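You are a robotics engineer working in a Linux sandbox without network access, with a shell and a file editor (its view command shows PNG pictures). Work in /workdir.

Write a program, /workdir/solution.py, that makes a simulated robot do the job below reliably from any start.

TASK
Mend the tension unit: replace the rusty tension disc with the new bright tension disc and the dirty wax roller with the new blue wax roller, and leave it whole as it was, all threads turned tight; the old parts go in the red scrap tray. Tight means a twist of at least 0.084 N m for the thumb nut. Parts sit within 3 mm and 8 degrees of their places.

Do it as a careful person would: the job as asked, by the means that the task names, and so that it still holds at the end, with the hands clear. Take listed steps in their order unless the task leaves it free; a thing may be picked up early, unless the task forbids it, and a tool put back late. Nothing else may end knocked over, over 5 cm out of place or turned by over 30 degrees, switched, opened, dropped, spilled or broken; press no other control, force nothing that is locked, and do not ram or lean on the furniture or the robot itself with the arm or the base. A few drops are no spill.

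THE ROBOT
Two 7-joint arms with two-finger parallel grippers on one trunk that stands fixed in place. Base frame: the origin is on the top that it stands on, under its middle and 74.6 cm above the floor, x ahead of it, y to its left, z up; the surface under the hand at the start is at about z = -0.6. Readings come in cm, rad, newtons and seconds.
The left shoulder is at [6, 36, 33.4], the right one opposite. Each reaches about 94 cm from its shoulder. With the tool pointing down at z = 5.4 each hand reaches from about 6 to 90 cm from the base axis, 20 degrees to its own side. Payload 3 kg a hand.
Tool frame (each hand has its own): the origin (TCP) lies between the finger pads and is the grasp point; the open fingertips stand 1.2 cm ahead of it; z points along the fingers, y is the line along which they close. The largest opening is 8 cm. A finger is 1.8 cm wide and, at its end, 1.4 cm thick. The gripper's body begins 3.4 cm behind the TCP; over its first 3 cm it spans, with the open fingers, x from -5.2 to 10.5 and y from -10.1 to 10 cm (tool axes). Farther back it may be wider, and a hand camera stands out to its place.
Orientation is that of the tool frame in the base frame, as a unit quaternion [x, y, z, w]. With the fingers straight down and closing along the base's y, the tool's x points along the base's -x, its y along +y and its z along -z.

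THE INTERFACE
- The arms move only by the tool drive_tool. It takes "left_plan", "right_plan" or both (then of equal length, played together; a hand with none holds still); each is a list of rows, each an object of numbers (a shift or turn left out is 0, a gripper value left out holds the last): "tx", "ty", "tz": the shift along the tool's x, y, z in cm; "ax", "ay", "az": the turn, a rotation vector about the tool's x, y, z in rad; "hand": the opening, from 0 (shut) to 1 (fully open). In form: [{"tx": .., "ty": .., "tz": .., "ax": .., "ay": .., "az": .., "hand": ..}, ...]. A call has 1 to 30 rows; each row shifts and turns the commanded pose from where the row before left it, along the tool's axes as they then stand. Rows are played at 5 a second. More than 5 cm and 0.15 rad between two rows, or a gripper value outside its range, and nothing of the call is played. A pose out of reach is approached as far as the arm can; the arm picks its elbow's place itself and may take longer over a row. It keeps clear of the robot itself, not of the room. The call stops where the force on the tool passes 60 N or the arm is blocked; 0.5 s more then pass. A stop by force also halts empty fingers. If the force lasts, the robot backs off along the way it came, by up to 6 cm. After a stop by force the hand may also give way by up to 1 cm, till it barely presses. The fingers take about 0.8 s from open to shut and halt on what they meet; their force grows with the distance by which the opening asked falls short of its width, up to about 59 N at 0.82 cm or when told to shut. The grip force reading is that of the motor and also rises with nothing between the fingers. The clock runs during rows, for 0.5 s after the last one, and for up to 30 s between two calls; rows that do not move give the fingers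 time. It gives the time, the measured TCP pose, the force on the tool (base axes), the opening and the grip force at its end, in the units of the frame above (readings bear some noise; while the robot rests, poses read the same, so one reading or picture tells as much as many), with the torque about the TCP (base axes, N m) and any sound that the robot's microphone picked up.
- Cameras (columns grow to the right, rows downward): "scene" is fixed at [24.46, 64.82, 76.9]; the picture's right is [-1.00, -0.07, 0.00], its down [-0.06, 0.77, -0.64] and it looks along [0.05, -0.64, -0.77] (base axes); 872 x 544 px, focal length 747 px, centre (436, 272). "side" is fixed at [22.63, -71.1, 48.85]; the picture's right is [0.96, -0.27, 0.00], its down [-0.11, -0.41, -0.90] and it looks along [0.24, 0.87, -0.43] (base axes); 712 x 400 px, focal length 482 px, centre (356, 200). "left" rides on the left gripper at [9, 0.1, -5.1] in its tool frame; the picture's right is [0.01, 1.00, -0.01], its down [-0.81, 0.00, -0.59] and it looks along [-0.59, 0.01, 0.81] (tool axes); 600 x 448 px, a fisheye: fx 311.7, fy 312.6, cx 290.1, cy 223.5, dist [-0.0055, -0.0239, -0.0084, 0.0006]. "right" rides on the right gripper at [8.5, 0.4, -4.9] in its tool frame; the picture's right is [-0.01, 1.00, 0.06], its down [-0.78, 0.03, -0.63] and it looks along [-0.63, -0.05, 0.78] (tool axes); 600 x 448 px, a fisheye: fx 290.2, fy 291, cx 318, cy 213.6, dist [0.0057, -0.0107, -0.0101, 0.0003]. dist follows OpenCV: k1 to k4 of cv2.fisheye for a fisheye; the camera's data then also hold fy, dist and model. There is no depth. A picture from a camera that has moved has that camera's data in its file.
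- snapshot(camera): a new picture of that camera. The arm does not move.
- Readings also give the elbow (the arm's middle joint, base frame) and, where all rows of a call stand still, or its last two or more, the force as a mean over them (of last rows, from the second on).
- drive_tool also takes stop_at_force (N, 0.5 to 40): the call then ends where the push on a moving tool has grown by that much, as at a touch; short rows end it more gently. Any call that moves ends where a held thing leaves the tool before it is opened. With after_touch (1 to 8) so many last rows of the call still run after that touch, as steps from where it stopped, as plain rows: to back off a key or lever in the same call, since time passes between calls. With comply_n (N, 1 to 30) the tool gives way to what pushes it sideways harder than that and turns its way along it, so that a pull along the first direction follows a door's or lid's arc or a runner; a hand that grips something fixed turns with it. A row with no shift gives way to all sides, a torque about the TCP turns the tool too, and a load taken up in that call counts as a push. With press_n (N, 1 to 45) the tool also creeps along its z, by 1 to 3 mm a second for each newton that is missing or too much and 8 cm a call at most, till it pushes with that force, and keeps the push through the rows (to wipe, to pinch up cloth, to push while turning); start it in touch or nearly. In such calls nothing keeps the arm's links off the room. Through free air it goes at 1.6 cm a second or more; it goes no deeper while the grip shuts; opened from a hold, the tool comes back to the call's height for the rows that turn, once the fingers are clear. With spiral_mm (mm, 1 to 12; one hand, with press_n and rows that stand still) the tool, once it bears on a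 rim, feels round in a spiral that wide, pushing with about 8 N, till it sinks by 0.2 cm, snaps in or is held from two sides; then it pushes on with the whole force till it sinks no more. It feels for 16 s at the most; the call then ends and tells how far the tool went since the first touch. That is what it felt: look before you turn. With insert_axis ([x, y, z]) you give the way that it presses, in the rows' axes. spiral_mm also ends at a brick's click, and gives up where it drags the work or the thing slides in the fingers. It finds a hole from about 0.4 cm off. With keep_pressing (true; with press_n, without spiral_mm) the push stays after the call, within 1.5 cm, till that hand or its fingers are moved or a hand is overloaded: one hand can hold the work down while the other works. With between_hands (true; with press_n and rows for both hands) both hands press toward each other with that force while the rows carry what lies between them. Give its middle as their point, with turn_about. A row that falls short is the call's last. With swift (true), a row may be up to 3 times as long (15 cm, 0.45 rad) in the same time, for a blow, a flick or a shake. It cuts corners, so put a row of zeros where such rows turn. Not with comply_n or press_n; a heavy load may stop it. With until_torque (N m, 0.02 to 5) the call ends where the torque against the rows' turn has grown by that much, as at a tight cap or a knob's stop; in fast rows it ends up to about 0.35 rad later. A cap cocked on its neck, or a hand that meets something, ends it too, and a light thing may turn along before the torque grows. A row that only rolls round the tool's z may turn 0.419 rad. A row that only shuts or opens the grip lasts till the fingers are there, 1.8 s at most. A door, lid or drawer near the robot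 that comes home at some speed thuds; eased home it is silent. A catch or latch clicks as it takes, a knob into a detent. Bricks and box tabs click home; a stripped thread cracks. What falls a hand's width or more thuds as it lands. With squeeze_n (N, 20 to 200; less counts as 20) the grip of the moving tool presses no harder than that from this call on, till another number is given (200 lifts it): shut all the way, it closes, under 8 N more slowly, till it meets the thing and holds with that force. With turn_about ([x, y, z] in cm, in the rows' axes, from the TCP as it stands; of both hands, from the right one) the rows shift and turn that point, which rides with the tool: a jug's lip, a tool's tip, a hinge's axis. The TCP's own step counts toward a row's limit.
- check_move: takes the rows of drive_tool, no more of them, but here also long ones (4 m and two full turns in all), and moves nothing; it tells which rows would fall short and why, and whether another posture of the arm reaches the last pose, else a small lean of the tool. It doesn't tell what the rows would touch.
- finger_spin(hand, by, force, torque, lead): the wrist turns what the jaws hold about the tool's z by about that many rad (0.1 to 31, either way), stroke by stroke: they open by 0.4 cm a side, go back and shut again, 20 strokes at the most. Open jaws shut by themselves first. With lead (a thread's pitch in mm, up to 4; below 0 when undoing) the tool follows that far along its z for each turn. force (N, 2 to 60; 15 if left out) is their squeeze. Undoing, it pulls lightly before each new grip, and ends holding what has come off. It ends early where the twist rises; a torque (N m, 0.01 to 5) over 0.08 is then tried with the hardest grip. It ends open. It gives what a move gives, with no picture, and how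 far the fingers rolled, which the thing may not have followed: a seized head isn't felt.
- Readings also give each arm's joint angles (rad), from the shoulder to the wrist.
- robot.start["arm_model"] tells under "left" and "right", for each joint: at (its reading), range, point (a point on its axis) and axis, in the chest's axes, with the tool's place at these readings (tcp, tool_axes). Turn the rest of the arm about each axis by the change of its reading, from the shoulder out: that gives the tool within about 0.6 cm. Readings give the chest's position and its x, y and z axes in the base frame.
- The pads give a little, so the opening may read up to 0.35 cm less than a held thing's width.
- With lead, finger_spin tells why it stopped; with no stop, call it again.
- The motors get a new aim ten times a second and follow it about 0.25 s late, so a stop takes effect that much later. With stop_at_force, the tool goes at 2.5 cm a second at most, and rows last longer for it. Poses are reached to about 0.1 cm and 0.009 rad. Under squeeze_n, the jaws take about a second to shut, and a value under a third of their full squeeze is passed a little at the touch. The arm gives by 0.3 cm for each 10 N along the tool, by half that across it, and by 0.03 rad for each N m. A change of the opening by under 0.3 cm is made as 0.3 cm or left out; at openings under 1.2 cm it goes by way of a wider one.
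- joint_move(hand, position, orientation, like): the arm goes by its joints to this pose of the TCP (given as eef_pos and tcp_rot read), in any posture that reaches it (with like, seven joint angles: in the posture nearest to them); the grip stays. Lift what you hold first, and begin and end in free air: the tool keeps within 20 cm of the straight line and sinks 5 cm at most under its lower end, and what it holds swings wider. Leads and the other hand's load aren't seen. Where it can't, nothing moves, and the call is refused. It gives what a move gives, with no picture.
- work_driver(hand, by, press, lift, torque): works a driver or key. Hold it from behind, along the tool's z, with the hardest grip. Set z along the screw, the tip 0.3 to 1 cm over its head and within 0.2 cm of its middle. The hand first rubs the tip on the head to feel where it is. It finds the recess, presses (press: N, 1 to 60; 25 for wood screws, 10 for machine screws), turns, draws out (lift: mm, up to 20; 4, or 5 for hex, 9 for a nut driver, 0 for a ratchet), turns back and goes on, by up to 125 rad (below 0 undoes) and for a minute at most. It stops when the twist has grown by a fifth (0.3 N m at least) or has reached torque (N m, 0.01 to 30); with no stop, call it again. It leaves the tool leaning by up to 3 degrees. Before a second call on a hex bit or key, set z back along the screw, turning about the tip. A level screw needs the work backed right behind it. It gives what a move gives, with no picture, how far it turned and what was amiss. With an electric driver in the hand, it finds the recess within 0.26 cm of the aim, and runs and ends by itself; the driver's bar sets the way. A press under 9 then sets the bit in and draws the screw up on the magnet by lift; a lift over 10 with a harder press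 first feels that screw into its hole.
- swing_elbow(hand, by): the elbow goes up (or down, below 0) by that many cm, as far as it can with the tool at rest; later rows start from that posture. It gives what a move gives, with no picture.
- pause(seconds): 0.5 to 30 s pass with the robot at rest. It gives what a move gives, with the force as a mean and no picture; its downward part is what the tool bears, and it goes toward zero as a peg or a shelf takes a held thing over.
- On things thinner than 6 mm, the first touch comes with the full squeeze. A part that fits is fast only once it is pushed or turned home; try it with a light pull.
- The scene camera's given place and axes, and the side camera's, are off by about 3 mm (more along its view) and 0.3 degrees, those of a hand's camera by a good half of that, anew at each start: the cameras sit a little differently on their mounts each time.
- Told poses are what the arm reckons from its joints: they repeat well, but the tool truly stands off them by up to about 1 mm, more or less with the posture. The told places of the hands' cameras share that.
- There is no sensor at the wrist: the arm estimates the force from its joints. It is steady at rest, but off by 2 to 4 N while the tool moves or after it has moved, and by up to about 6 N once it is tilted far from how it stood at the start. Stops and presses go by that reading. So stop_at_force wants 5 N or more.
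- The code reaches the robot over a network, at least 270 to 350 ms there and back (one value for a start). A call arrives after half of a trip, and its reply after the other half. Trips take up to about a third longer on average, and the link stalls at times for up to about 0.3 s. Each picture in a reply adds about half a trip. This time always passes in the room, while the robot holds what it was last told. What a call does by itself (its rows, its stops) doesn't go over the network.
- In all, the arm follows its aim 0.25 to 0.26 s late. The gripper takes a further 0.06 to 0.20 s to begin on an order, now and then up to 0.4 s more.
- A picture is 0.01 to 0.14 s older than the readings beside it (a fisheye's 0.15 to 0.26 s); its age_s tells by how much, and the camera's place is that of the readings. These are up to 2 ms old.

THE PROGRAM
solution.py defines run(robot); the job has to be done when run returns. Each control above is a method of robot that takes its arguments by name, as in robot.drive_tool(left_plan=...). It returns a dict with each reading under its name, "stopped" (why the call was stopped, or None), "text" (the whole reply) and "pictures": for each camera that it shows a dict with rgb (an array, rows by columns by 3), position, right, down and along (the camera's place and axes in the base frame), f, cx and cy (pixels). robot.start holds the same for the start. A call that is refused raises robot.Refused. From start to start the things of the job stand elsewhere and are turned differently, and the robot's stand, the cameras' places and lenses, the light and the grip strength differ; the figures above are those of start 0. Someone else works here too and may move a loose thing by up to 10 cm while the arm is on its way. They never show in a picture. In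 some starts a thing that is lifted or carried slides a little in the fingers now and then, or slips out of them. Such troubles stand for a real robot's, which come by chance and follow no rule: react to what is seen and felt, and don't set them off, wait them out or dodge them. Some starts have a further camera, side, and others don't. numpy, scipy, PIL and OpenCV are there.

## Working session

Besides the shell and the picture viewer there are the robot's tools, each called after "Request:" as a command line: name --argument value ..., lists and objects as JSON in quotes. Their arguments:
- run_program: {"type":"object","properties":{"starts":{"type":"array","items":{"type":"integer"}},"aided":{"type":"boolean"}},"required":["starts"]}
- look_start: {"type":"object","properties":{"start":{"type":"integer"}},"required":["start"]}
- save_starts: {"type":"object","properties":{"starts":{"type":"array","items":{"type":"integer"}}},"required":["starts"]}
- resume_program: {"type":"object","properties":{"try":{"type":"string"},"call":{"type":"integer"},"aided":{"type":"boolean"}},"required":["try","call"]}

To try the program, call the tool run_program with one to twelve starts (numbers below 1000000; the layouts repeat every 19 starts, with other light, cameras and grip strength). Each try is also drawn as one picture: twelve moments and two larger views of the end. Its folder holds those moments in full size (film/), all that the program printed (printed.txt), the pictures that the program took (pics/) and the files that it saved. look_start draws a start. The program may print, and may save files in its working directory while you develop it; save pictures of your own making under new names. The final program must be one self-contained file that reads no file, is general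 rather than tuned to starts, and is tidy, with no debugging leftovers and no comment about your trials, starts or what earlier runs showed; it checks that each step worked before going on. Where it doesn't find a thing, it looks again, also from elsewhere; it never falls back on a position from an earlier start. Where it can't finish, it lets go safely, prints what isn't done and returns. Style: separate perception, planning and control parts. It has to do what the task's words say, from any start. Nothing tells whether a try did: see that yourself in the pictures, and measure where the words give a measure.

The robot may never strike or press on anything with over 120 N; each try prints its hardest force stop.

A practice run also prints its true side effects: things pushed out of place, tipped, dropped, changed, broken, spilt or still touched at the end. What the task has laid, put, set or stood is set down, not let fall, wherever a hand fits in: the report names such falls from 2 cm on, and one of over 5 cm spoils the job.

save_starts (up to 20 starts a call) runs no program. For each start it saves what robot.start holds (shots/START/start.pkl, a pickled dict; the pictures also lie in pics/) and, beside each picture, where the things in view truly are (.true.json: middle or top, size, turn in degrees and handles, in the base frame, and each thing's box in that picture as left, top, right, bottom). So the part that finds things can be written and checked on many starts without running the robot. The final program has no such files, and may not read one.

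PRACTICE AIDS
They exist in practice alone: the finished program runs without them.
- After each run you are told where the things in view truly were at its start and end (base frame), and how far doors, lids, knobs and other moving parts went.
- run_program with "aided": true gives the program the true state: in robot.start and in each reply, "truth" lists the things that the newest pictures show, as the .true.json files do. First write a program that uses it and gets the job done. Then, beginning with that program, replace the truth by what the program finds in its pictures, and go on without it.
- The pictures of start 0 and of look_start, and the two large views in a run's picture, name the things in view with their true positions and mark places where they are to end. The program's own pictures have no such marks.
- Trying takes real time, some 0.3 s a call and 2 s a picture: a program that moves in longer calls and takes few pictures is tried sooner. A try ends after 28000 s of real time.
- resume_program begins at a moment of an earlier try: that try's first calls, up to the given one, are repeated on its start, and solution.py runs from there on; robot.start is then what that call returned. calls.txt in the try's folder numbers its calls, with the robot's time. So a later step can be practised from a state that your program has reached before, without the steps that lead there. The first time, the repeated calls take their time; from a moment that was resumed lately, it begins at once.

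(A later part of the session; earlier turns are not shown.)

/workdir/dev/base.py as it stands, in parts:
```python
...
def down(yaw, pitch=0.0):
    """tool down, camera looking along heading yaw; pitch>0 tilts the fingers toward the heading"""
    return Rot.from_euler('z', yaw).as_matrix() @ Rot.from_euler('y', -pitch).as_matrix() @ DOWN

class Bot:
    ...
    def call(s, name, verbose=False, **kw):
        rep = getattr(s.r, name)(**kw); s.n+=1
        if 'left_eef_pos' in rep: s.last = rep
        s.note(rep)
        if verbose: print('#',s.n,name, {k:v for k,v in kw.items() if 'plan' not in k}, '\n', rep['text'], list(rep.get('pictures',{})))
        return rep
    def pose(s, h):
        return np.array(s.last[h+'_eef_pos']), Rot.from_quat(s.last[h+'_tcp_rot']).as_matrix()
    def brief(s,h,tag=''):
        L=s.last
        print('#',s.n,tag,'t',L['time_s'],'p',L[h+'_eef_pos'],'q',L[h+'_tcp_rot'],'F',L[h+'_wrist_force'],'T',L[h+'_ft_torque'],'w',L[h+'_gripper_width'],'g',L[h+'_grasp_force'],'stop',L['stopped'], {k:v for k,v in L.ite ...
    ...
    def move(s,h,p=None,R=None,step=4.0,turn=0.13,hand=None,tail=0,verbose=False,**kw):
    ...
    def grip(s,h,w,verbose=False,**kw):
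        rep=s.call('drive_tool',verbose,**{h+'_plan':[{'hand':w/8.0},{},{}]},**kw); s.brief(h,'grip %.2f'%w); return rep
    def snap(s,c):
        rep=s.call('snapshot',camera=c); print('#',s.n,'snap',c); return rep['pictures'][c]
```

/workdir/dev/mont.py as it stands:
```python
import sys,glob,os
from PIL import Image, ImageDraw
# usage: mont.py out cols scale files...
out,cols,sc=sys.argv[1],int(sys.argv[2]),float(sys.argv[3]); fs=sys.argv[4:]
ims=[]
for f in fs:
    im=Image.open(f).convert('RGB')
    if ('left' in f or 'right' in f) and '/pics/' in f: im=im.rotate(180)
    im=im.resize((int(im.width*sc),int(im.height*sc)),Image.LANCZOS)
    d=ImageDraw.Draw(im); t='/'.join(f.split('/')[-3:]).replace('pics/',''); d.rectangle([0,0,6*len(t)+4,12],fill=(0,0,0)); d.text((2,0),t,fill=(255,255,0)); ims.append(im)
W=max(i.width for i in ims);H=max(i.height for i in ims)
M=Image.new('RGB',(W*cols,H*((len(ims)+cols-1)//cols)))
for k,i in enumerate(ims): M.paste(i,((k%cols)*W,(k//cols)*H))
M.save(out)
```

View /workdir/v/a.png

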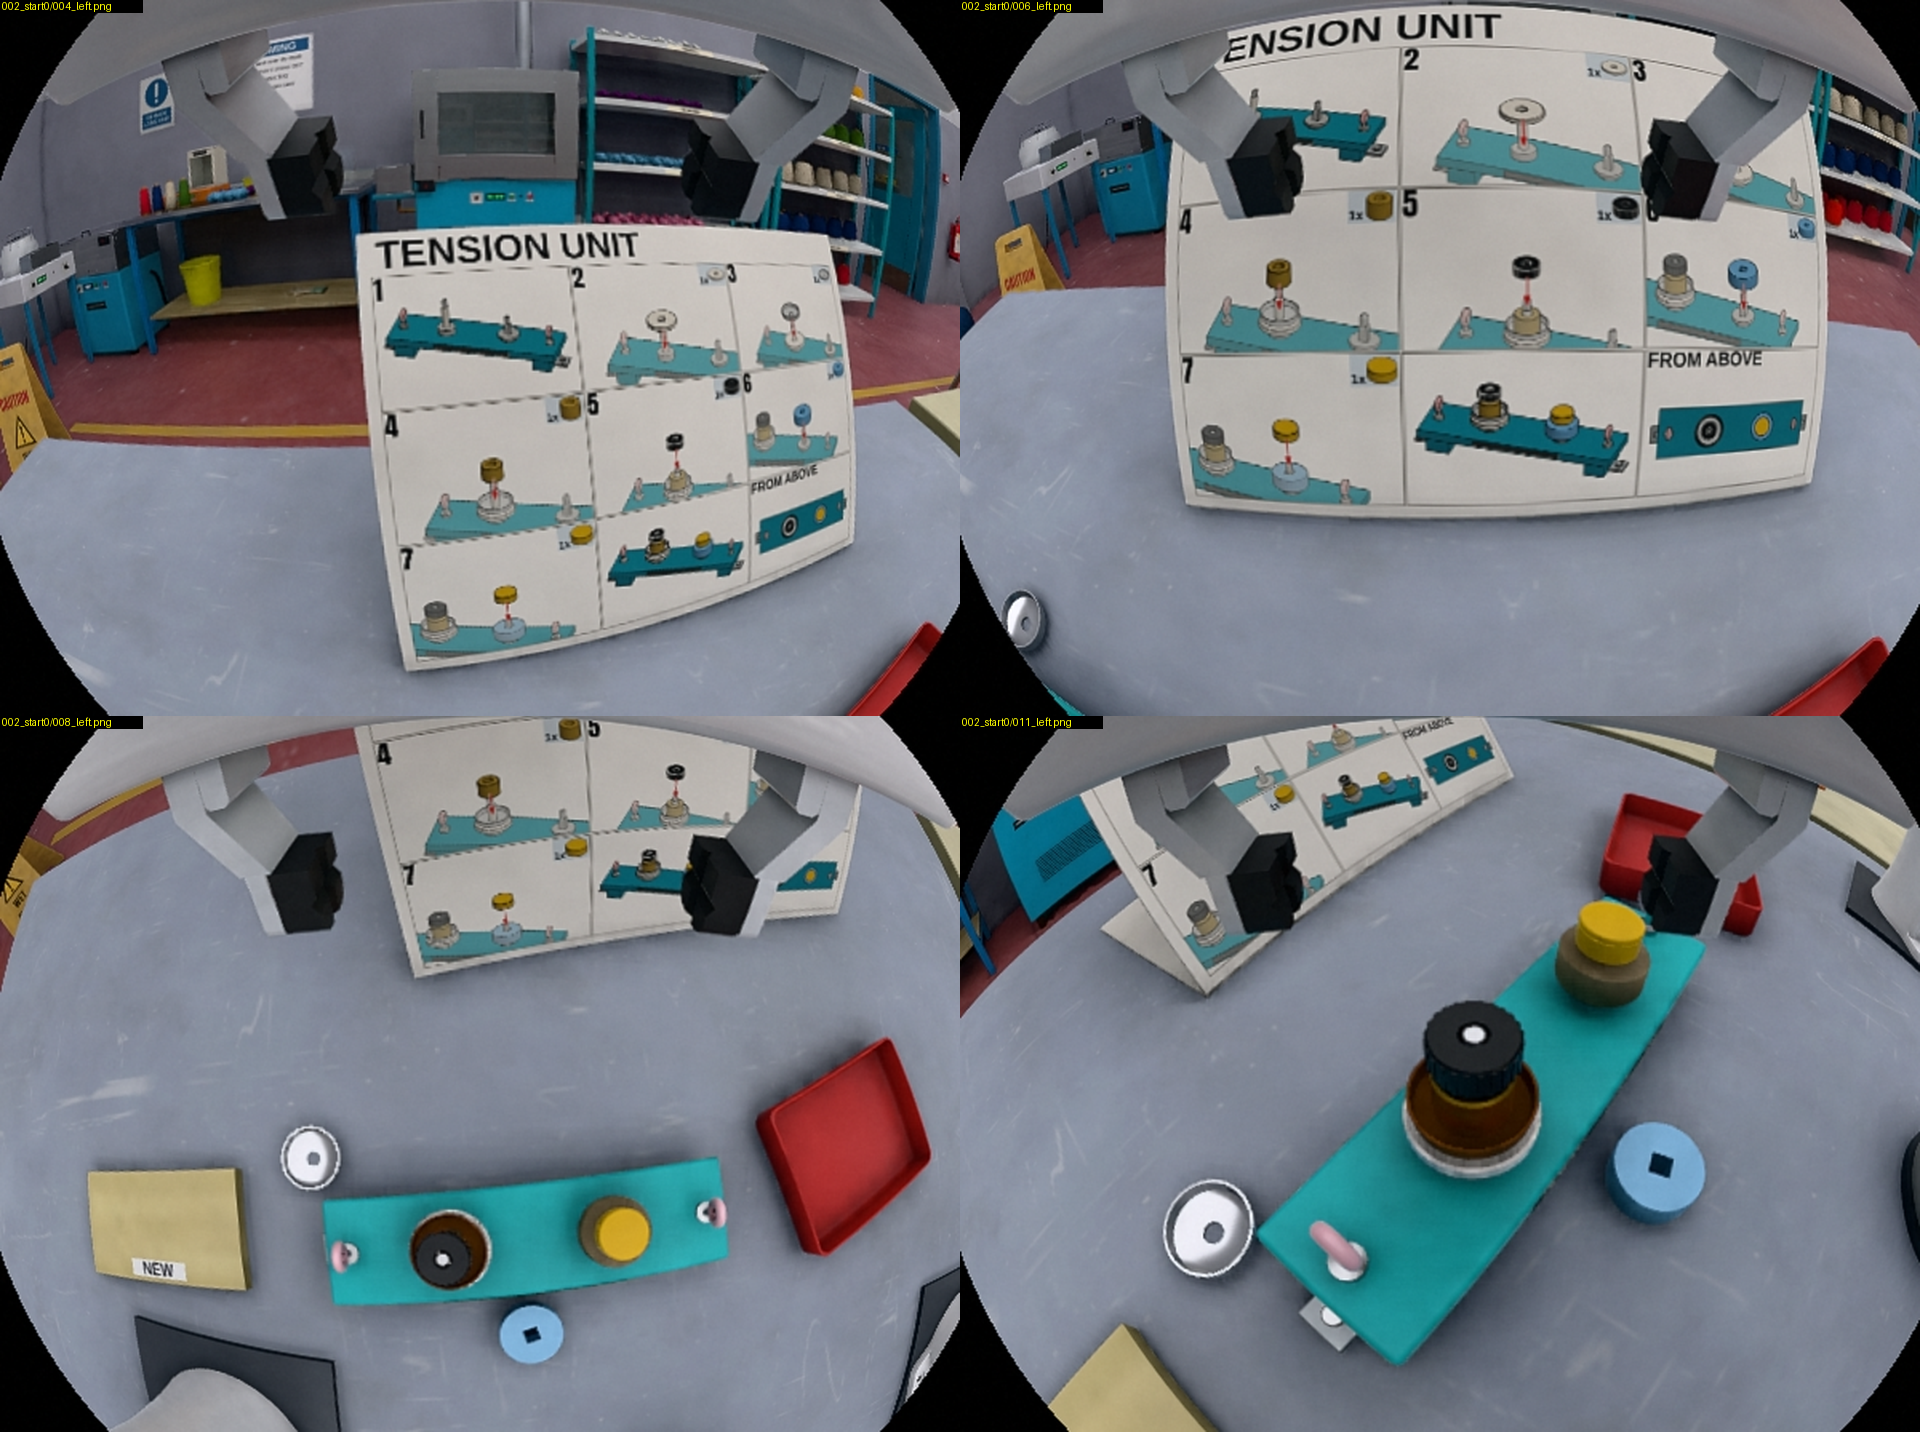

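View /workdir/v/b.png

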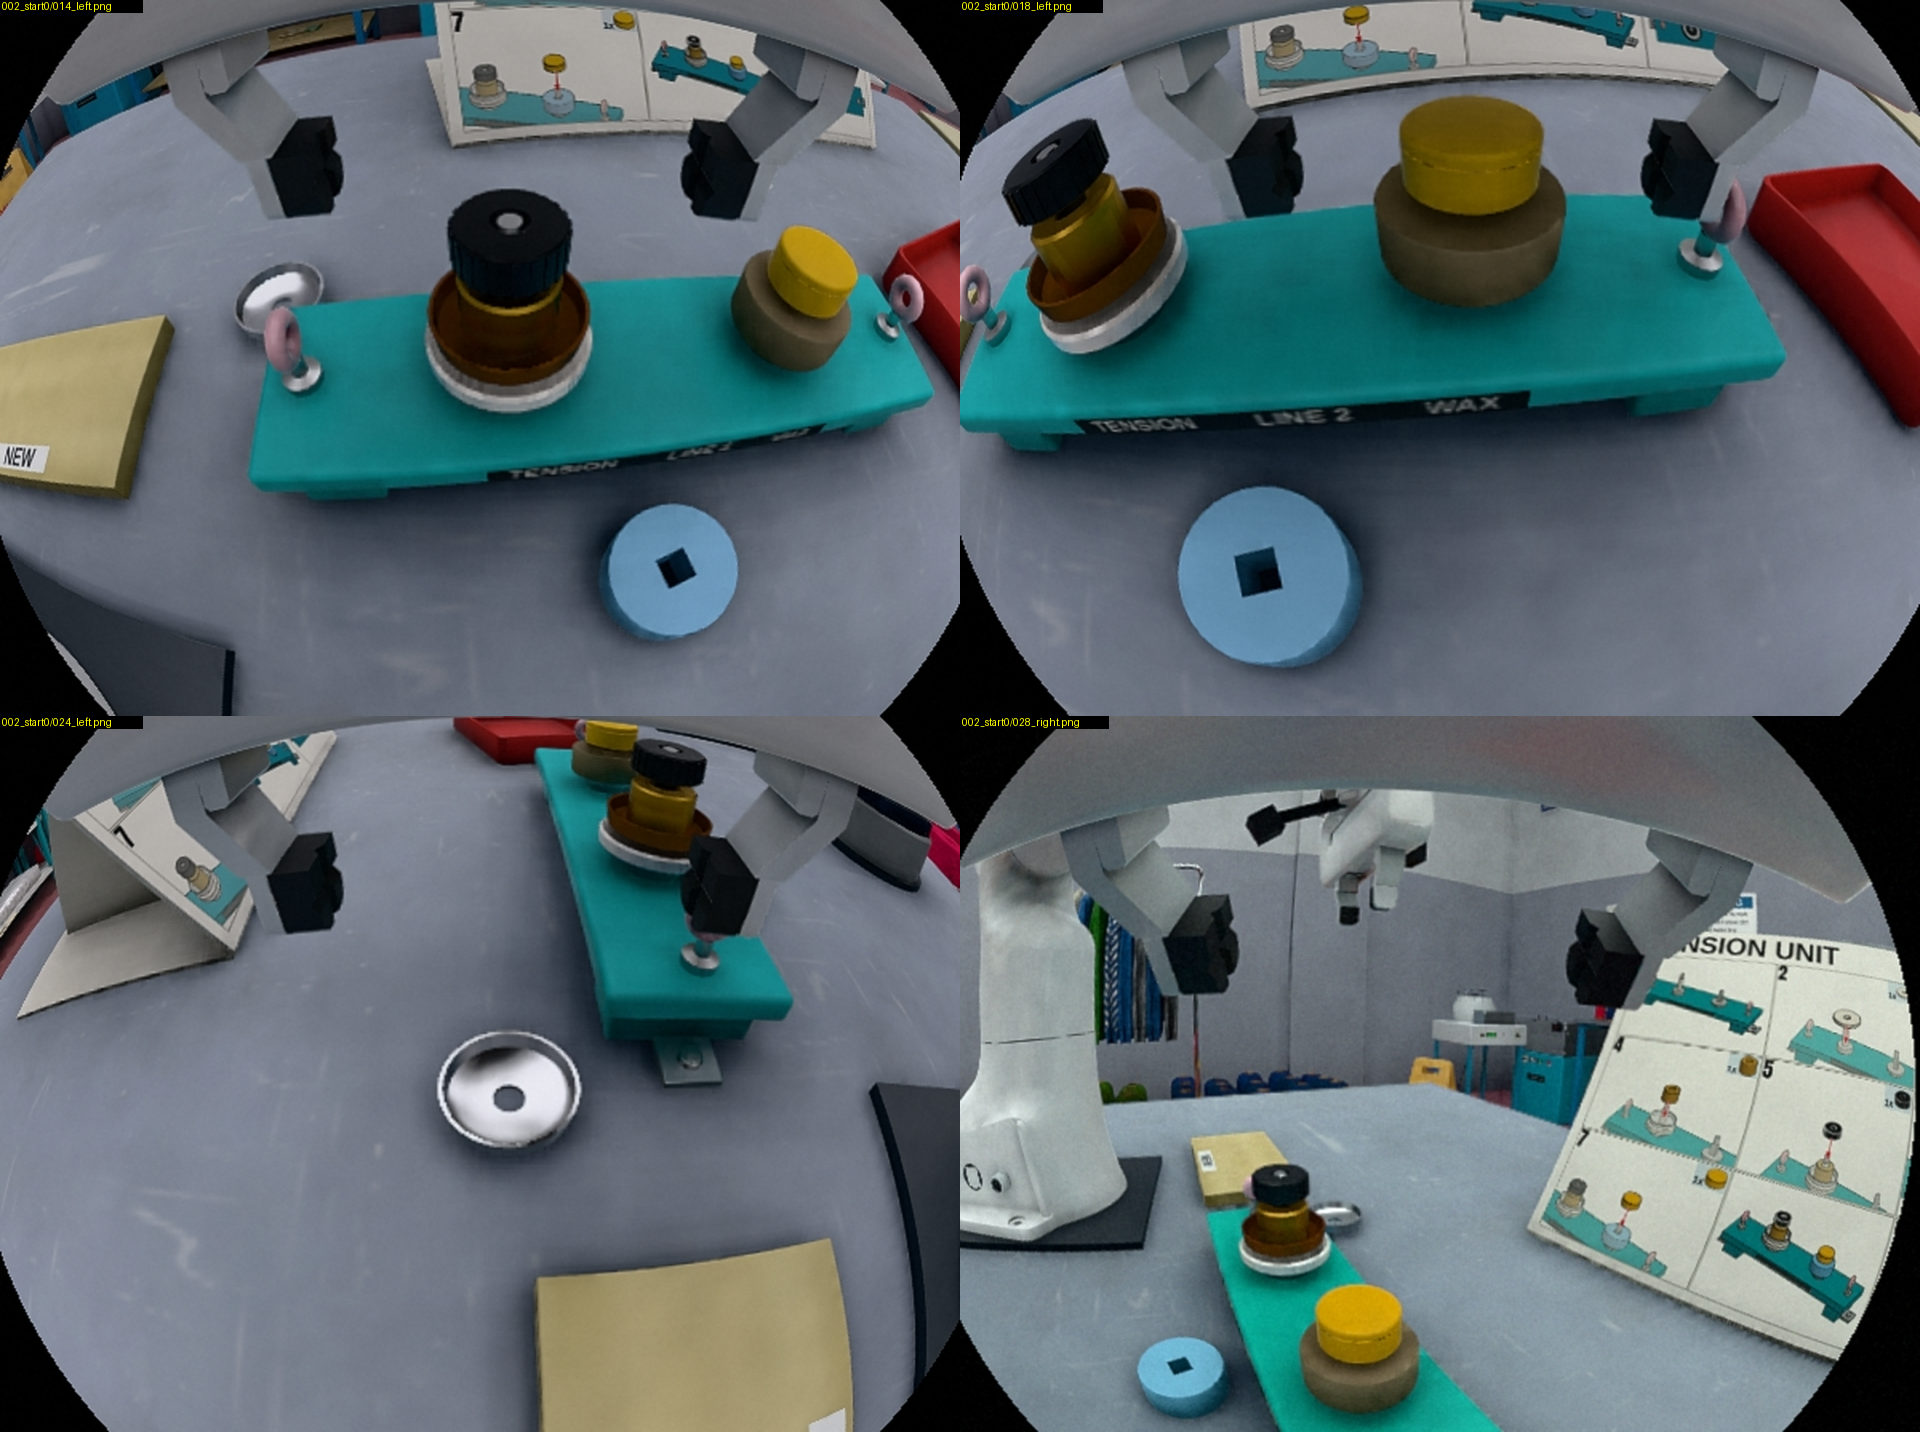

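```bash
cd /workdir && cat >> dev/base.py <<'EOF'
    def fine(s,h,p,R,**kw):
        s.move(h,p,R,**kw)
        return s.move(h,p,R,tail=1)
    def tr(s,*names):
        for n,t in s.truth.items():
            if any(k in n for k in names): print('    truth',n,t.get('centre'),t.get('yaw'),t.get('tilt'),t.get('foot_top_z'))
    def short(s,rep,h):
        print('   ', {k:v for k,v in rep.items() if not k.startswith(('left_','right_','chest','text','truth','pictures'))}); s.brief(h); print('    q',rep.get(h+'_joint angles'))
EOF
cat dev/base.py > solution.py; cat >> solution.py <<'EOF'
def run(robot):
    b=Bot(robot); T=b.truth; h='left'
    nut=np.array(T['thumb nut']['centre']); cap=np.array(T['retaining cap']['centre'])
    tz=T['leaflet']['foot_top_z'][0]
    b.move('right',[45,-30,33],down(0))
    b.move(h,[35,25,25],down(0))
    b.fine(h,nut+[0,0,4],down(0),hand=0.6); b.snap(h)
    b.fine(h,nut+[0,0,0.4],down(0)); b.snap(h)
    b.grip(h,0,squeeze_n=20); b.snap(h)
    for k in range(8):
        rep=b.call('finger_spin',k==0,hand=h,by=-6.28,force=20,lead=-1.25); b.short(rep,h)
        b.snap(h); b.tr('nut')
        if b.last[h+'_gripper_width']<3.0: break
    p,R=b.pose(h)
    b.move(h,p+[0,0,3],R); b.snap(h); b.tr('nut')
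    b.move(h,p+[0,0,3],down(0)); b.snap(h); b.tr('nut')
EOF
```

```text
(no output)
```

Request:
run_program --starts '[0]' --aided true

```text
start 0: the program ran to its end; ended at 268 s after 28 calls; force stops 0; side effects: tu nut is still touched; picture: runs/003_start0/film.png
truly, at the start (base frame, cm): bed disc middle [25.2, 17.2, 4.0], turned -84.0 degrees; bright tension disc middle [30.7, 27.4, -0.1], turned 121.0 degrees; tension weight middle [25.2, 17.2, 5.5], turned -84.0 degrees; blue wax roller middle [19.0, 12.2, 0.2], turned -160.0 degrees; thumb nut middle [25.2, 17.2, 7.6], turned -84.0 degrees; retaining cap middle [26.2, 7.6, 6.2], turned -84.0 degrees; rusty tension disc middle [25.2, 17.2, 4.8], turned -84.0 degrees; dirty wax roller middle [26.2, 7.6, 4.4], turned -84.0 degrees; scrap top [30.8, -14.3, -0.2], turned -67.0 degrees; leaflet middle [57.1, 2.9, 12.0], turned -78.0 degrees
truly, at the end (base frame, cm): bed disc middle [25.2, 17.2, 4.0], turned -84.0 degrees; bright tension disc middle [30.7, 27.4, -0.1], turned 121.0 degrees; tension weight middle [25.2, 17.2, 5.5], turned -84.0 degrees; blue wax roller middle [19.0, 12.2, 0.2], turned -160.0 degrees; thumb nut middle [25.2, 17.2, 11.9], turned 75.0 degrees; retaining cap middle [26.2, 7.6, 6.2], turned -84.0 degrees; rusty tension disc middle [25.2, 17.2, 4.8], turned -84.0 degrees; dirty wax roller middle [26.2, 7.6, 4.4], turned -84.0 degrees; scrap top [30.8, -14.3, -0.2], turned -67.0 degrees; red scrap tray middle [30.8, -14.3, 0.8], turned -67.0 degrees; leaflet middle [57.1, 2.9, 12.0], turned -78.0 degrees
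[0.002, 1.0, -0.001, -0.008] F [0.8, -0.4, -0.2] T [0.07, 0.0, -0.01] w 4.25 g 0.0 stop None {}
    q [-0.316, -0.293, 1.426, 3.023, 1.086, 0.349, 0.04]
# 14 snap left
    truth thumb nut [25.2, 17.2, 7.8] -104.0 0 [7.2, 8.4]
    {'stopped': None, 'time_s': 132.4, 'fingers rolled': -6.283, 'strokes': 4}
# 15  t 132.4 p [25.22, 17.22, 8.25] q [-0.004, 1.0, -0.003, -0.008] F [-0.2, -1.3, 0.0] T [0.07, -0.13, 0.07] w 4.15 g 0.1 stop None {}
    q [-0.29, -0.286, 1.393, 3.026, 1.07, 0.342, 0.059]
# 16 snap left
    truth thumb nut [25.2, 17.2, 7.9] -104.0 0 [7.4, 8.5]
    {'stopped': None, 'time_s': 168.6, 'fingers rolled': -6.283, 'strokes': 4}
# 17  t 168.6 p [25.09, 17.23, 8.36] q [-0.011, 1.0, -0.004, -0.009] F [0.0, 0.0, -1.5] T [-0.02, -0.05, 0.04] w 4.15 g 0.1 stop None {}
    q [-0.281, -0.314, 1.398, 3.025, 1.107, 0.37, 0.049]
# 18 snap left
    truth thumb nut [25.2, 17.2, 8.1] -104.0 0 [7.5, 8.6]
    {'stopped': None, 'time_s': 204.6, 'fingers rolled': -6.283, 'strokes': 4}
# 19  t 204.6 p [25.15, 17.2, 8.41] q [-0.014, 1.0, -0.005, -0.01] F [-0.2, -0.6, 0.9] T [0.1, -0.06, 0.0] w 4.15 g 0.0 stop None {}
    q [-0.267, -0.307, 1.375, 3.026, 1.094, 0.367, 0.063]
# 20 snap left
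    truth thumb nut [25.2, 17.2, 8.2] -103.0 0 [7.6, 8.7]
    {'stopped': None, 'time_s': 240.8, 'fingers rolled': -6.283, 'strokes': 4}
# 21  t 240.8 p [25.1, 17.2, 8.46] q [-0.021, 1.0, -0.008, -0.009] F [-0.4, -0.2, 0.1] T [0.06, -0.1, 0.16] w 4.15 g 0.1 stop None {}
    q [-0.257, -0.307, 1.365, 3.028, 1.101, 0.367, 0.07]
# 22 snap left
    truth thumb nut [25.2, 17.2, 8.3] -103.0 0 [7.7, 8.9]
    {'stopped': 'it has come off its thread and is still held', 'time_s': 261.9, 'fingers rolled': -4.887, 'strokes': 3}
# 23  t 261.9 p [25.2, 17.23, 9.02] q [0.783, -0.622, 0.0, 0.014] F [1.1, -1.0, -0.1] T [0.09, 0.11, 0.04] w 2.65 g 17.1 stop it has come off its thread and is still held {}
    q [-0.305, -0.534, 1.473, 3.007, 1.293, 0.579, 1.714]
# 24 snap left
    truth thumb nut [25.2, 17.2, 8.9] 178.0 3 [8.2, 9.5]
# 25 move->[25.2  17.23 12.02] t 263.5 p [25.26, 17.22, 12.01] q [0.783, -0.622, 0.0, 0.014] F [0.1, -0.5, -0.8] T [-0.03, -0.05, 0.05] w 2.65 g 17.6 stop None {}
# 26 snap left
    truth thumb nut [25.3, 17.2, 11.9] 178.0 3 [11.2, 12.5]
# 27 move->[25.2  17.23 12.02] t 267.7 p [25.2, 17.21, 12.11] q [-0.003, 1.0, -0.002, 0.0] F [-0.5, -0.2, 0.7] T [0.06, -0.13, 0.06] w 2.65 g 17.9 stop None {}
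# 28 snap left
    truth thumb nut [25.2, 17.2, 11.9] 75.0 1 [11.3, 12.5]
```

```bash
cd /workdir; R=runs/003_start0; head -c 4500 $R/printed.txt; ls $R/pics/*left.png; F=($(ls $R/pics/*left.png)); python3 dev/mont.py v/a.png 2 1.6 ${F[3]} ${F[9]} ${F[11]} ${F[13]}
```

```text
# 1 move->[ 45. -30.  33.] t 3.3 p [45.08, -30.05, 32.97] q [0.0, 1.0, 0.0, 0.0] F [1.7, 0.6, 1.2] T [-0.08, 0.18, 0.01] w 8.0 g 0.2 stop None {}
# 2 move->[35. 25. 25.] t 5.3 p [34.96, 25.04, 25.01] q [-0.001, 1.0, 0.001, 0.001] F [-0.7, -0.1, 1.1] T [-0.08, -0.17, -0.01] w 8.0 g 0.2 stop None {}
# 3 move->[25.2 17.2 11.6] t 7.5 p [25.16, 17.23, 11.64] q [-0.001, 1.0, 0.001, 0.001] F [0.4, -0.7, 0.6] T [0.12, -0.02, -0.02] w 4.8 g 0.0 stop None {}
# 4 move->[25.2 17.2 11.6] t 8.8 p [25.26, 17.13, 11.66] q [0.0, 1.0, 0.0, 0.0] F [0.4, -1.0, 0.2] T [0.1, -0.03, -0.04] w 4.8 g 0.0 stop None {}
# 5 snap left
# 6 move->[25.2 17.2  8. ] t 10.3 p [25.08, 17.22, 7.97] q [-0.001, 1.0, 0.0, 0.0] F [-0.3, 1.6, 1.2] T [-0.2, -0.22, 0.04] w 4.8 g 0.0 stop None {}
# 7 move->[25.2 17.2  8. ] t 11.6 p [25.29, 17.19, 7.98] q [0.004, 1.0, 0.0, -0.004] F [-0.5, -0.7, -0.5] T [0.04, -0.05, -0.02] w 4.8 g 0.0 stop None {}
# 8 snap left
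# 9 grip 0.00 t 15.1 p [25.29, 17.21, 7.98] q [0.004, 1.0, 0.0, -0.004] F [-0.7, -0.9, -1.0] T [0.07, -0.1, -0.07] w 2.7 g 16.1 stop None {}
# 10 snap left
# 11 finger_spin {'hand': 'left', 'by': -6.28, 'force': 20, 'lead': -1.25} 
 time_s: 60.6
left_eef_pos: [25.1, 17.21, 8.06]
left_tcp_rot: [0.009, 1.0, -0.001, -0.007]
left_wrist_force: [0.6, -0.7, 0.8]
left_mean force: [0.65, -0.68, 0.84]
left_ft_torque: [0.01, 0.02, 0.07]
left_gripper_width: 4.2
left_grasp_force: 0.1
left_joint angles: [-0.326, -0.3, 1.445, 3.021, 1.103, 0.349, 0.016]
left_elbow: [0.72, 25.6, 63.88]
right_eef_pos: [45.07, -30.05, 32.97]
right_tcp_rot: [0.0, 1.0, 0.0, 0.0]
right_wrist_force: [1.3, 0.3, 1.3]
right_mean force: [1.31, 0.24, 1.43]
right_ft_torque: [0.01, 0.15, 0.15]
right_gripper_width: 8.0
right_grasp_force: 0.0
right_joint angles: [0.232, -0.466, -0.077, 2.55, -0.038, 1.058, 0.183]
right_elbow: [-0.51, -38.19, 65.28]
chest position: [0.01, 0.01, 33.39]
chest axes: [[1.0, 0.0, 0.0], [0.0, 1.0, 0.0], [0.0, 0.0, 1.0]]
fingers rolled: -6.283
strokes: 5 []
    {'stopped': None, 'time_s': 60.6, 'fingers rolled': -6.283, 'strokes': 5}
# 11  t 60.6 p [25.1, 17.21, 8.06] q [0.009, 1.0, -0.001, -0.007] F [0.6, -0.7, 0.8] T [0.01, 0.02, 0.07] w 4.2 g 0.1 stop None {}
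    q [-0.326, -0.3, 1.445, 3.021, 1.103, 0.349, 0.016]
# 12 snap left
    truth thumb nut [25.2, 17.2, 7.7] -99.0 0 [7.1, 8.3]
    {'stopped': None, 'time_s': 96.2, 'fingers rolled': -6.283, 'strokes': 4}
# 13  t 96.2 p [25.17, 17.23, 8.12] q [0.002, 1.0, -0.001, -0.008] F [0.8, -0.4, -0.2] T [0.07, 0.0, -0.01] w 4.25 g 0.0 stop None {}
    q [-0.316, -0.293, 1.426, 3.023, 1.086, 0.349, 0.04]
# 14 snap left
    truth thumb nut [25.2, 17.2, 7.8] -104.0 0 [7.2, 8.4]
    {'stopped': None, 'time_s': 132.4, 'fingers rolled': -6.283, 'strokes': 4}
# 15  t 132.4 p [25.22, 17.22, 8.25] q [-0.004, 1.0, -0.003, -0.008] F [-0.2, -1.3, 0.0] T [0.07, -0.13, 0.07] w 4.15 g 0.1 stop None {}
    q [-0.29, -0.286, 1.393, 3.026, 1.07, 0.342, 0.059]
# 16 snap left
    truth thumb nut [25.2, 17.2, 7.9] -104.0 0 [7.4, 8.5]
    {'stopped': None, 'time_s': 168.6, 'fingers rolled': -6.283, 'strokes': 4}
# 17  t 168.6 p [25.09, 17.23, 8.36] q [-0.011, 1.0, -0.004, -0.009] F [0.0, 0.0, -1.5] T [-0.02, -0.05, 0.04] w 4.15 g 0.1 stop None {}
    q [-0.281, -0.314, 1.398, 3.025, 1.107, 0.37, 0.049]
# 18 snap left
    truth thumb nut [25.2, 17.2, 8.1] -104.0 0 [7.5, 8.6]
    {'stopped': None, 'time_s': 204.6, 'fingers rolled': -6.283, 'strokes': 4}
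# 19  t 204.6 p [25.15, 17.2, 8.41] q [-0.014, 1.0, -0.005, -0.01] F [-0.2, -0.6, 0.9] T [0.1, -0.06, 0.0] w 4.15 g 0.0 stop None {}
    q [-0.267, -0.307, 1.375, 3.026, 1.094, 0.367, 0.063]
# 20 snap left
    truth thumb nut [25.2, 17.2, 8.2] -103.0 0 [7.6, 8.7]
    {'stopped': None, 'time_s': 240.8, 'fingers rolled': -6.283, 'strokes': 4}
# 21  t 240.8 p [25.1, 17.2, 8.46] q [-0.021, 1.0, -0.008, -0.009] F [-0.4, -0.2, 0.1] T [0.06, -0.1, 0.16] w 4.15 g 0.1 stop None {}
    q [-0.257, -0.307, 1.365, 3.028, 1.101, 0.367, 0.07]
# 22 snap left
    truth thumb nut [25.2, 17.2, 8.3] -103.0 0 [7.7, 8.9]
    {'stopped': 'it has come off its thread and is still held', 'time_s': 261.9, 'fingers rolled': -4.887, 'strokes': 3}
# 23  t 261.9 p [25.2, 17.23, 9.02] q [0.783, -0.622, 0.0, 0.014] F [1.1, -1.0, -0.1] T [0.09, 0.11, 0.04] w 2.65 g 17.1 stop it has come off its thread and is still held {}
    q [-0.305, -0.534, 1.473, 3.007, 1.293, 0.579, 1.714]
# 24 snap left
    truth thumb nut [25.2, 17.2, 8.9] 178.0 3 [8.2, 9.5]
# 25 move->[25.2  17.23 12.02] t 263.runs/003_start0/pics/000_left.png
runs/003_start0/pics/006_left.png
runs/003_start0/pics/010_left.png
runs/003_start0/pics/012_left.png
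runs/003_start0/pics/015_left.png
runs/003_start0/pics/018_left.png
runs/003_start0/pics/021_left.png
runs/003_start0/pics/024_left.png
runs/003_start0/pics/027_left.png
runs/003_start0/pics/030_left.png
runs/003_start0/pics/033_left.png
runs/003_start0/pics/035_left.png
runs/003_start0/pics/037_left.png
```

View /workdir/v/a.png

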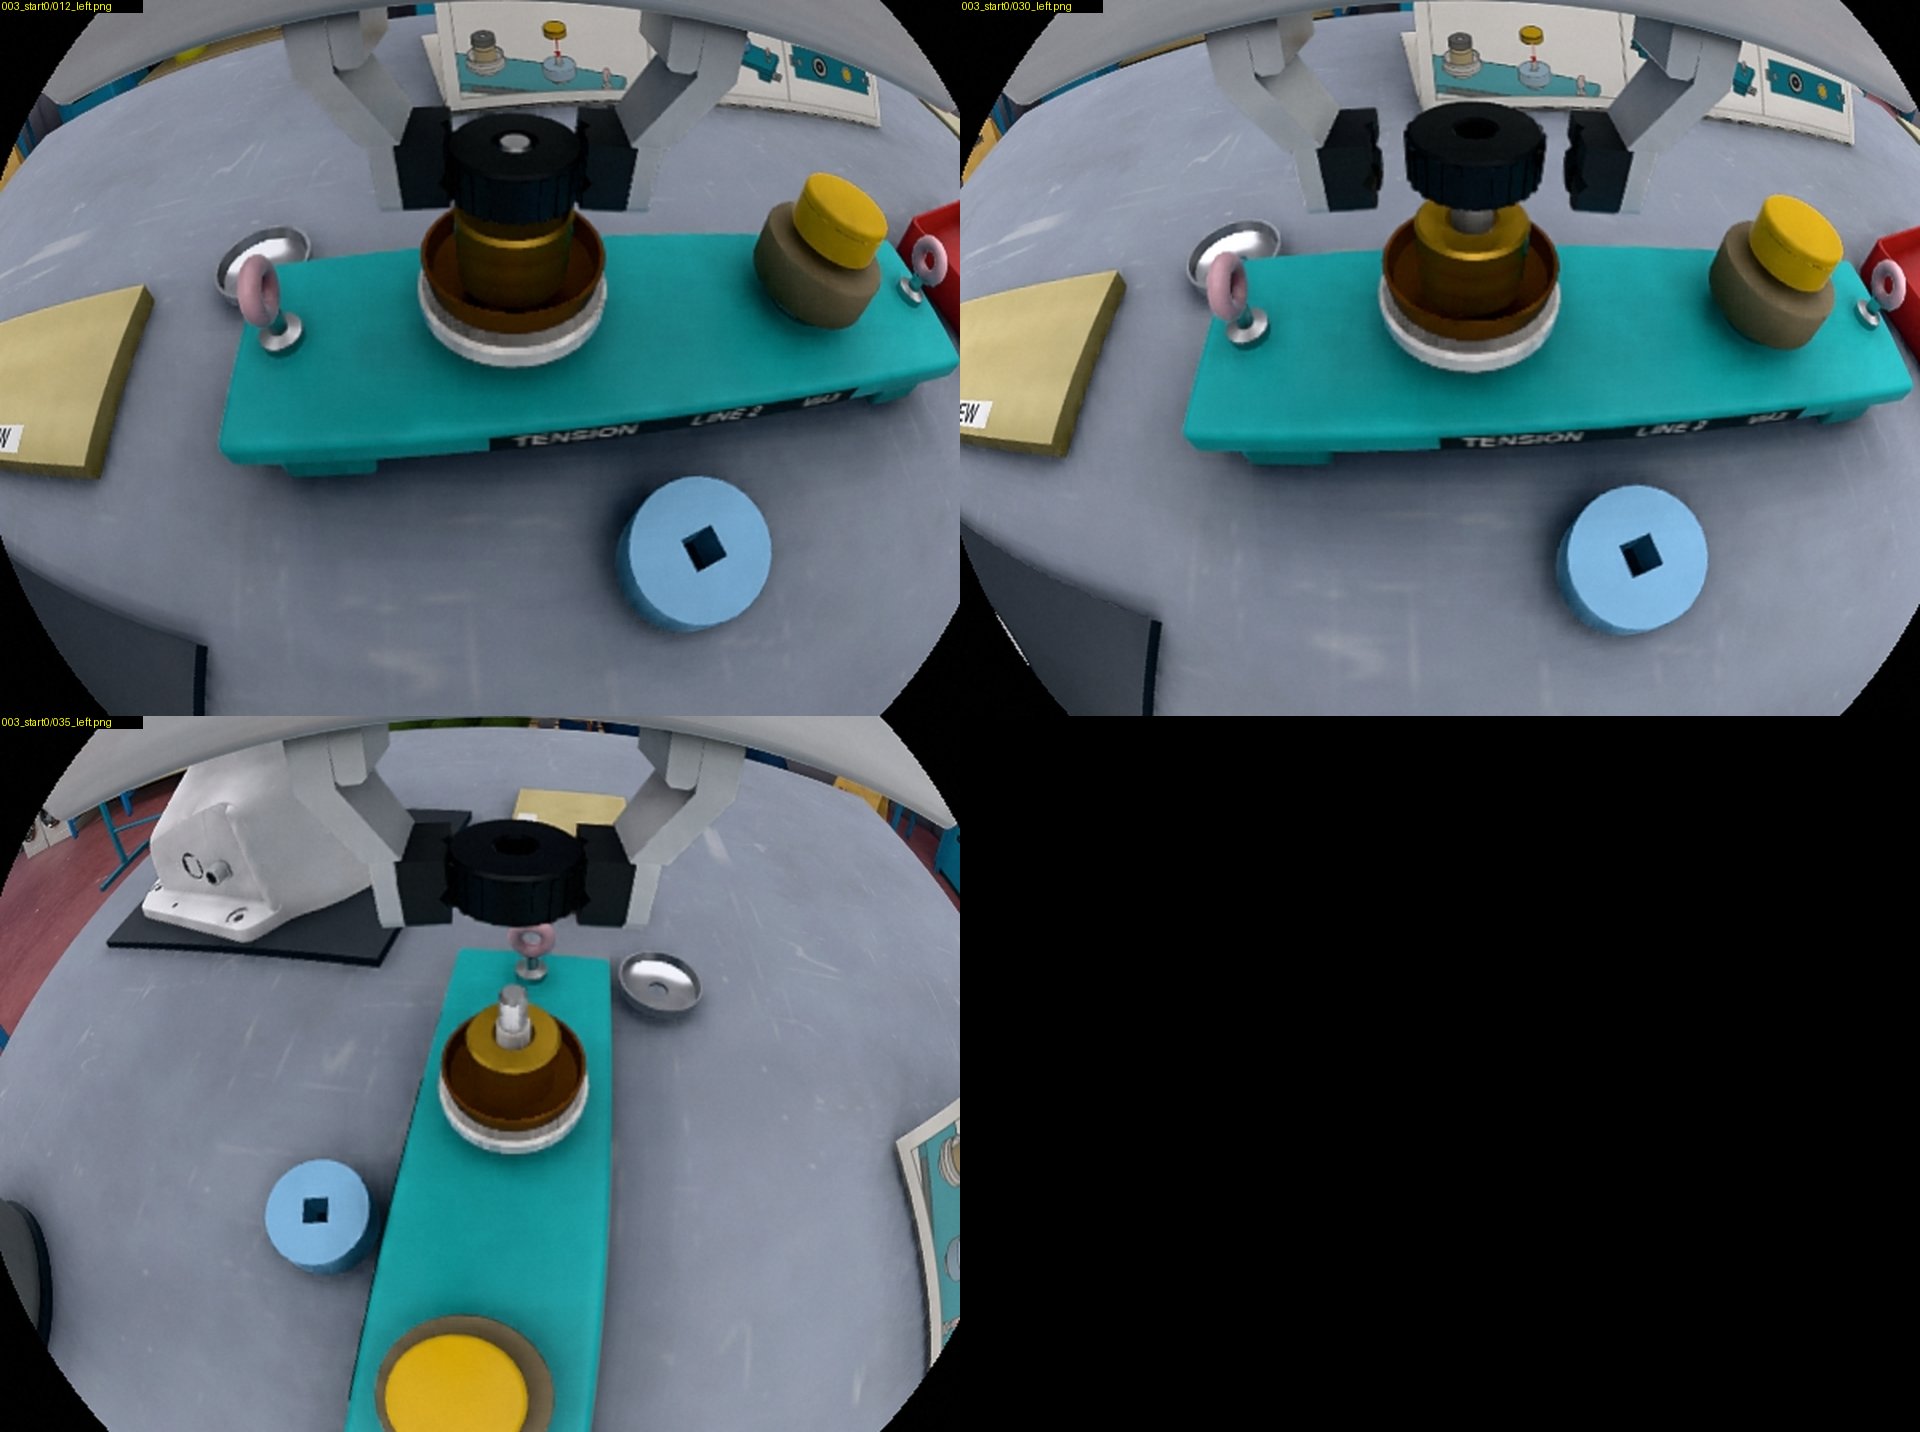

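```bash
cd /workdir && cat dev/base.py > solution.py; cat >> solution.py <<'EOF'
def run(robot):
    b=Bot(robot); T=b.truth
    nut=np.array(T['thumb nut']['centre'])
    b.move('right',[45,-30,33],down(0))
    for h in ('left','right'):
        b.move(h,[35,15,25],down(0))
        b.move(h,[33,15,14],down(0))
        for i in range(2): b.call('pause',seconds=0.5); b.brief(h,'pause')
        for i in range(3): b.call('drive_tool',**{h+'_plan':[{}]}); b.brief(h,'zero')
        for i in range(6): b.call('drive_tool',**{h+'_plan':[{'tx':-0.03}]}); b.brief(h,'x+.03')
        for i in range(6): b.call('drive_tool',**{h+'_plan':[{'tx':0.03}]}); b.brief(h,'x-.03')
        for i in range(4): b.call('drive_tool',**{h+'_plan':[{'ty':0.1}]}); b.brief(h,'y+.1')
        for i in range(4): b.call('drive_tool',**{h+'_plan':[{'ty':-0.1}]}); b.brief(h,'y-.1')
        for i in range(5): b.call('drive_tool',**{h+'_plan':[{'tz':0.25}]*4}); b.brief(h,'z-1')
        for i in range(5): b.call('drive_tool',**{h+'_plan':[{'tz':-1}]}); b.brief(h,'z+1')
        for i in range(5): b.call('drive_tool',**{h+'_plan':[{'tz':0.1}]*3},stop_at_force=6); b.brief(h,'z-.3 saf')
        for i in range(2):
            b.call('drive_tool',**{h+'_plan':[{'az':0.4}]*4}); b.brief(h,'roll')
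            b.call('drive_tool',**{h+'_plan':[{'az':-0.4}]*4}); b.brief(h,'roll')
        b.move(h,[35,15,25],down(0))
        b.move(h,[40,40 if h=='left' else -30,30],down(0))
EOF
```

```text
(no output)
```

Request:
run_program --starts '[0]' --aided true

```text
start 0: the program ran to its end; ended at 135 s after 97 calls; force stops 0; side effects: none; picture: runs/004_start0/film.png
truly, at the start (base frame, cm): bed disc middle [25.2, 17.2, 4.0], turned -84.0 degrees; bright tension disc middle [30.7, 27.4, -0.1], turned 121.0 degrees; tension weight middle [25.2, 17.2, 5.5], turned -84.0 degrees; blue wax roller middle [19.0, 12.2, 0.2], turned -160.0 degrees; thumb nut middle [25.2, 17.2, 7.6], turned -84.0 degrees; retaining cap middle [26.2, 7.6, 6.2], turned -84.0 degrees; rusty tension disc middle [25.2, 17.2, 4.8], turned -84.0 degrees; dirty wax roller middle [26.2, 7.6, 4.4], turned -84.0 degrees; scrap top [30.8, -14.3, -0.2], turned -67.0 degrees; leaflet middle [57.1, 2.9, 12.0], turned -78.0 degrees
truly, at the end (base frame, cm): bed disc middle [25.2, 17.2, 4.0], turned -84.0 degrees; bright tension disc middle [30.7, 27.4, -0.1], turned 121.0 degrees; tension weight middle [25.2, 17.2, 5.5], turned -84.0 degrees; blue wax roller middle [19.0, 12.2, 0.2], turned -160.0 degrees; thumb nut middle [25.2, 17.2, 7.6], turned -84.0 degrees; retaining cap middle [26.2, 7.6, 6.2], turned -84.0 degrees; rusty tension disc middle [25.2, 17.2, 4.8], turned -84.0 degrees; dirty wax roller middle [26.2, 7.6, 4.4], turned -84.0 degrees; scrap top [30.8, -14.3, -0.2], turned -67.0 degrees; red scrap tray middle [30.8, -14.3, 0.8], turned -67.0 degrees; leaflet middle [57.1, 2.9, 12.0], turned -78.0 degrees
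 1.0, 0.0, 0.0] F [1.0, 2.1, 1.2] T [-0.2, 0.11, 0.32] w 8.0 g 0.0 stop None {}
# 80 z-1 t 105.9 p [33.08, 15.02, 9.92] q [0.0, 1.0, 0.0, 0.0] F [1.1, 2.5, 1.8] T [-0.26, 0.24, 0.24] w 8.0 g 0.0 stop None {}
# 81 z-1 t 107.5 p [33.07, 15.04, 8.88] q [0.0, 1.0, 0.0, 0.0] F [1.0, 2.4, 1.5] T [-0.26, 0.14, 0.22] w 8.0 g 0.0 stop None {}
# 82 z+1 t 108.5 p [33.06, 15.04, 9.91] q [0.0, 1.0, 0.0, 0.0] F [2.0, 2.0, 0.0] T [-0.26, 0.42, 0.01] w 8.0 g 0.1 stop None {}
# 83 z+1 t 109.6 p [33.04, 15.0, 10.82] q [0.0, 1.0, 0.001, 0.0] F [1.7, 1.4, -0.6] T [-0.24, 0.2, 0.0] w 8.0 g 0.0 stop None {}
# 84 z+1 t 110.9 p [33.04, 15.02, 11.88] q [0.0, 1.0, 0.0, 0.0] F [1.7, 1.2, 0.8] T [-0.07, 0.31, 0.14] w 8.0 g 0.3 stop None {}
# 85 z+1 t 111.9 p [33.04, 15.02, 12.88] q [0.0, 1.0, 0.001, 0.0] F [1.5, 1.3, -1.3] T [-0.13, 0.26, 0.1] w 8.0 g 0.0 stop None {}
# 86 z+1 t 112.9 p [33.02, 14.98, 13.83] q [0.0, 1.0, 0.0, 0.0] F [0.7, 0.6, -1.1] T [-0.24, 0.25, -0.11] w 8.0 g 0.0 stop None {}
# 87 z-.3 saf t 114.4 p [33.01, 15.01, 13.61] q [0.0, 1.0, 0.0, 0.0] F [0.8, 0.4, 0.1] T [-0.16, 0.21, 0.09] w 8.0 g 0.0 stop None {}
# 88 z-.3 saf t 115.9 p [33.03, 14.98, 13.26] q [0.0, 1.0, 0.0, 0.0] F [0.8, 0.7, 0.8] T [-0.21, 0.11, 0.21] w 8.0 g 0.0 stop None {}
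# 89 z-.3 saf t 117.4 p [33.05, 15.02, 13.02] q [0.0, 1.0, 0.001, 0.0] F [0.8, 0.9, 1.1] T [-0.2, 0.08, 0.23] w 8.0 g 0.1 stop None {}
# 90 z-.3 saf t 118.9 p [33.06, 15.02, 12.69] q [0.0, 1.0, 0.0, 0.0] F [1.5, 0.9, 0.9] T [-0.1, 0.18, 0.19] w 8.0 g 0.0 stop None {}
# 91 z-.3 saf t 120.3 p [33.06, 14.98, 12.37] q [0.0, 1.0, 0.0, 0.0] F [1.4, 0.8, 1.2] T [-0.21, 0.18, 0.3] w 8.0 g 0.1 stop None {}
# 92 roll t 123.3 p [33.14, 14.99, 12.27] q [0.717, 0.697, 0.001, -0.002] F [2.5, 1.1, -0.3] T [-0.03, 0.26, 0.02] w 8.0 g 0.0 stop None {}
# 93 roll t 124.9 p [33.13, 15.03, 12.31] q [-0.002, 1.0, 0.0, -0.002] F [2.0, 2.3, 0.1] T [-0.2, 0.12, 0.23] w 8.0 g 0.0 stop None {}
# 94 roll t 126.5 p [33.07, 14.98, 12.34] q [0.719, 0.695, 0.001, -0.001] F [0.3, 2.3, 0.7] T [-0.26, 0.04, 0.02] w 8.0 g 0.1 stop None {}
# 95 roll t 129.0 p [33.03, 14.96, 12.29] q [0.0, 1.0, 0.0, -0.002] F [1.5, 0.8, 0.2] T [-0.06, 0.16, 0.06] w 8.0 g 0.0 stop None {}
# 96 move->[35. 15. 25.] t 130.7 p [34.93, 14.95, 25.06] q [0.0, 1.0, 0.001, 0.002] F [0.6, 2.8, 0.5] T [-0.25, 0.13, 0.13] w 8.0 g 0.1 stop None {}
# 97 move->[ 40. -30.  30.] t 134.7 p [40.08, -29.92, 30.12] q [0.0, 1.0, 0.0, 0.002] F [1.2, 2.3, 0.4] T [-0.38, 0.16, 0.05] w 8.0 g 0.1 stop None {}
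```

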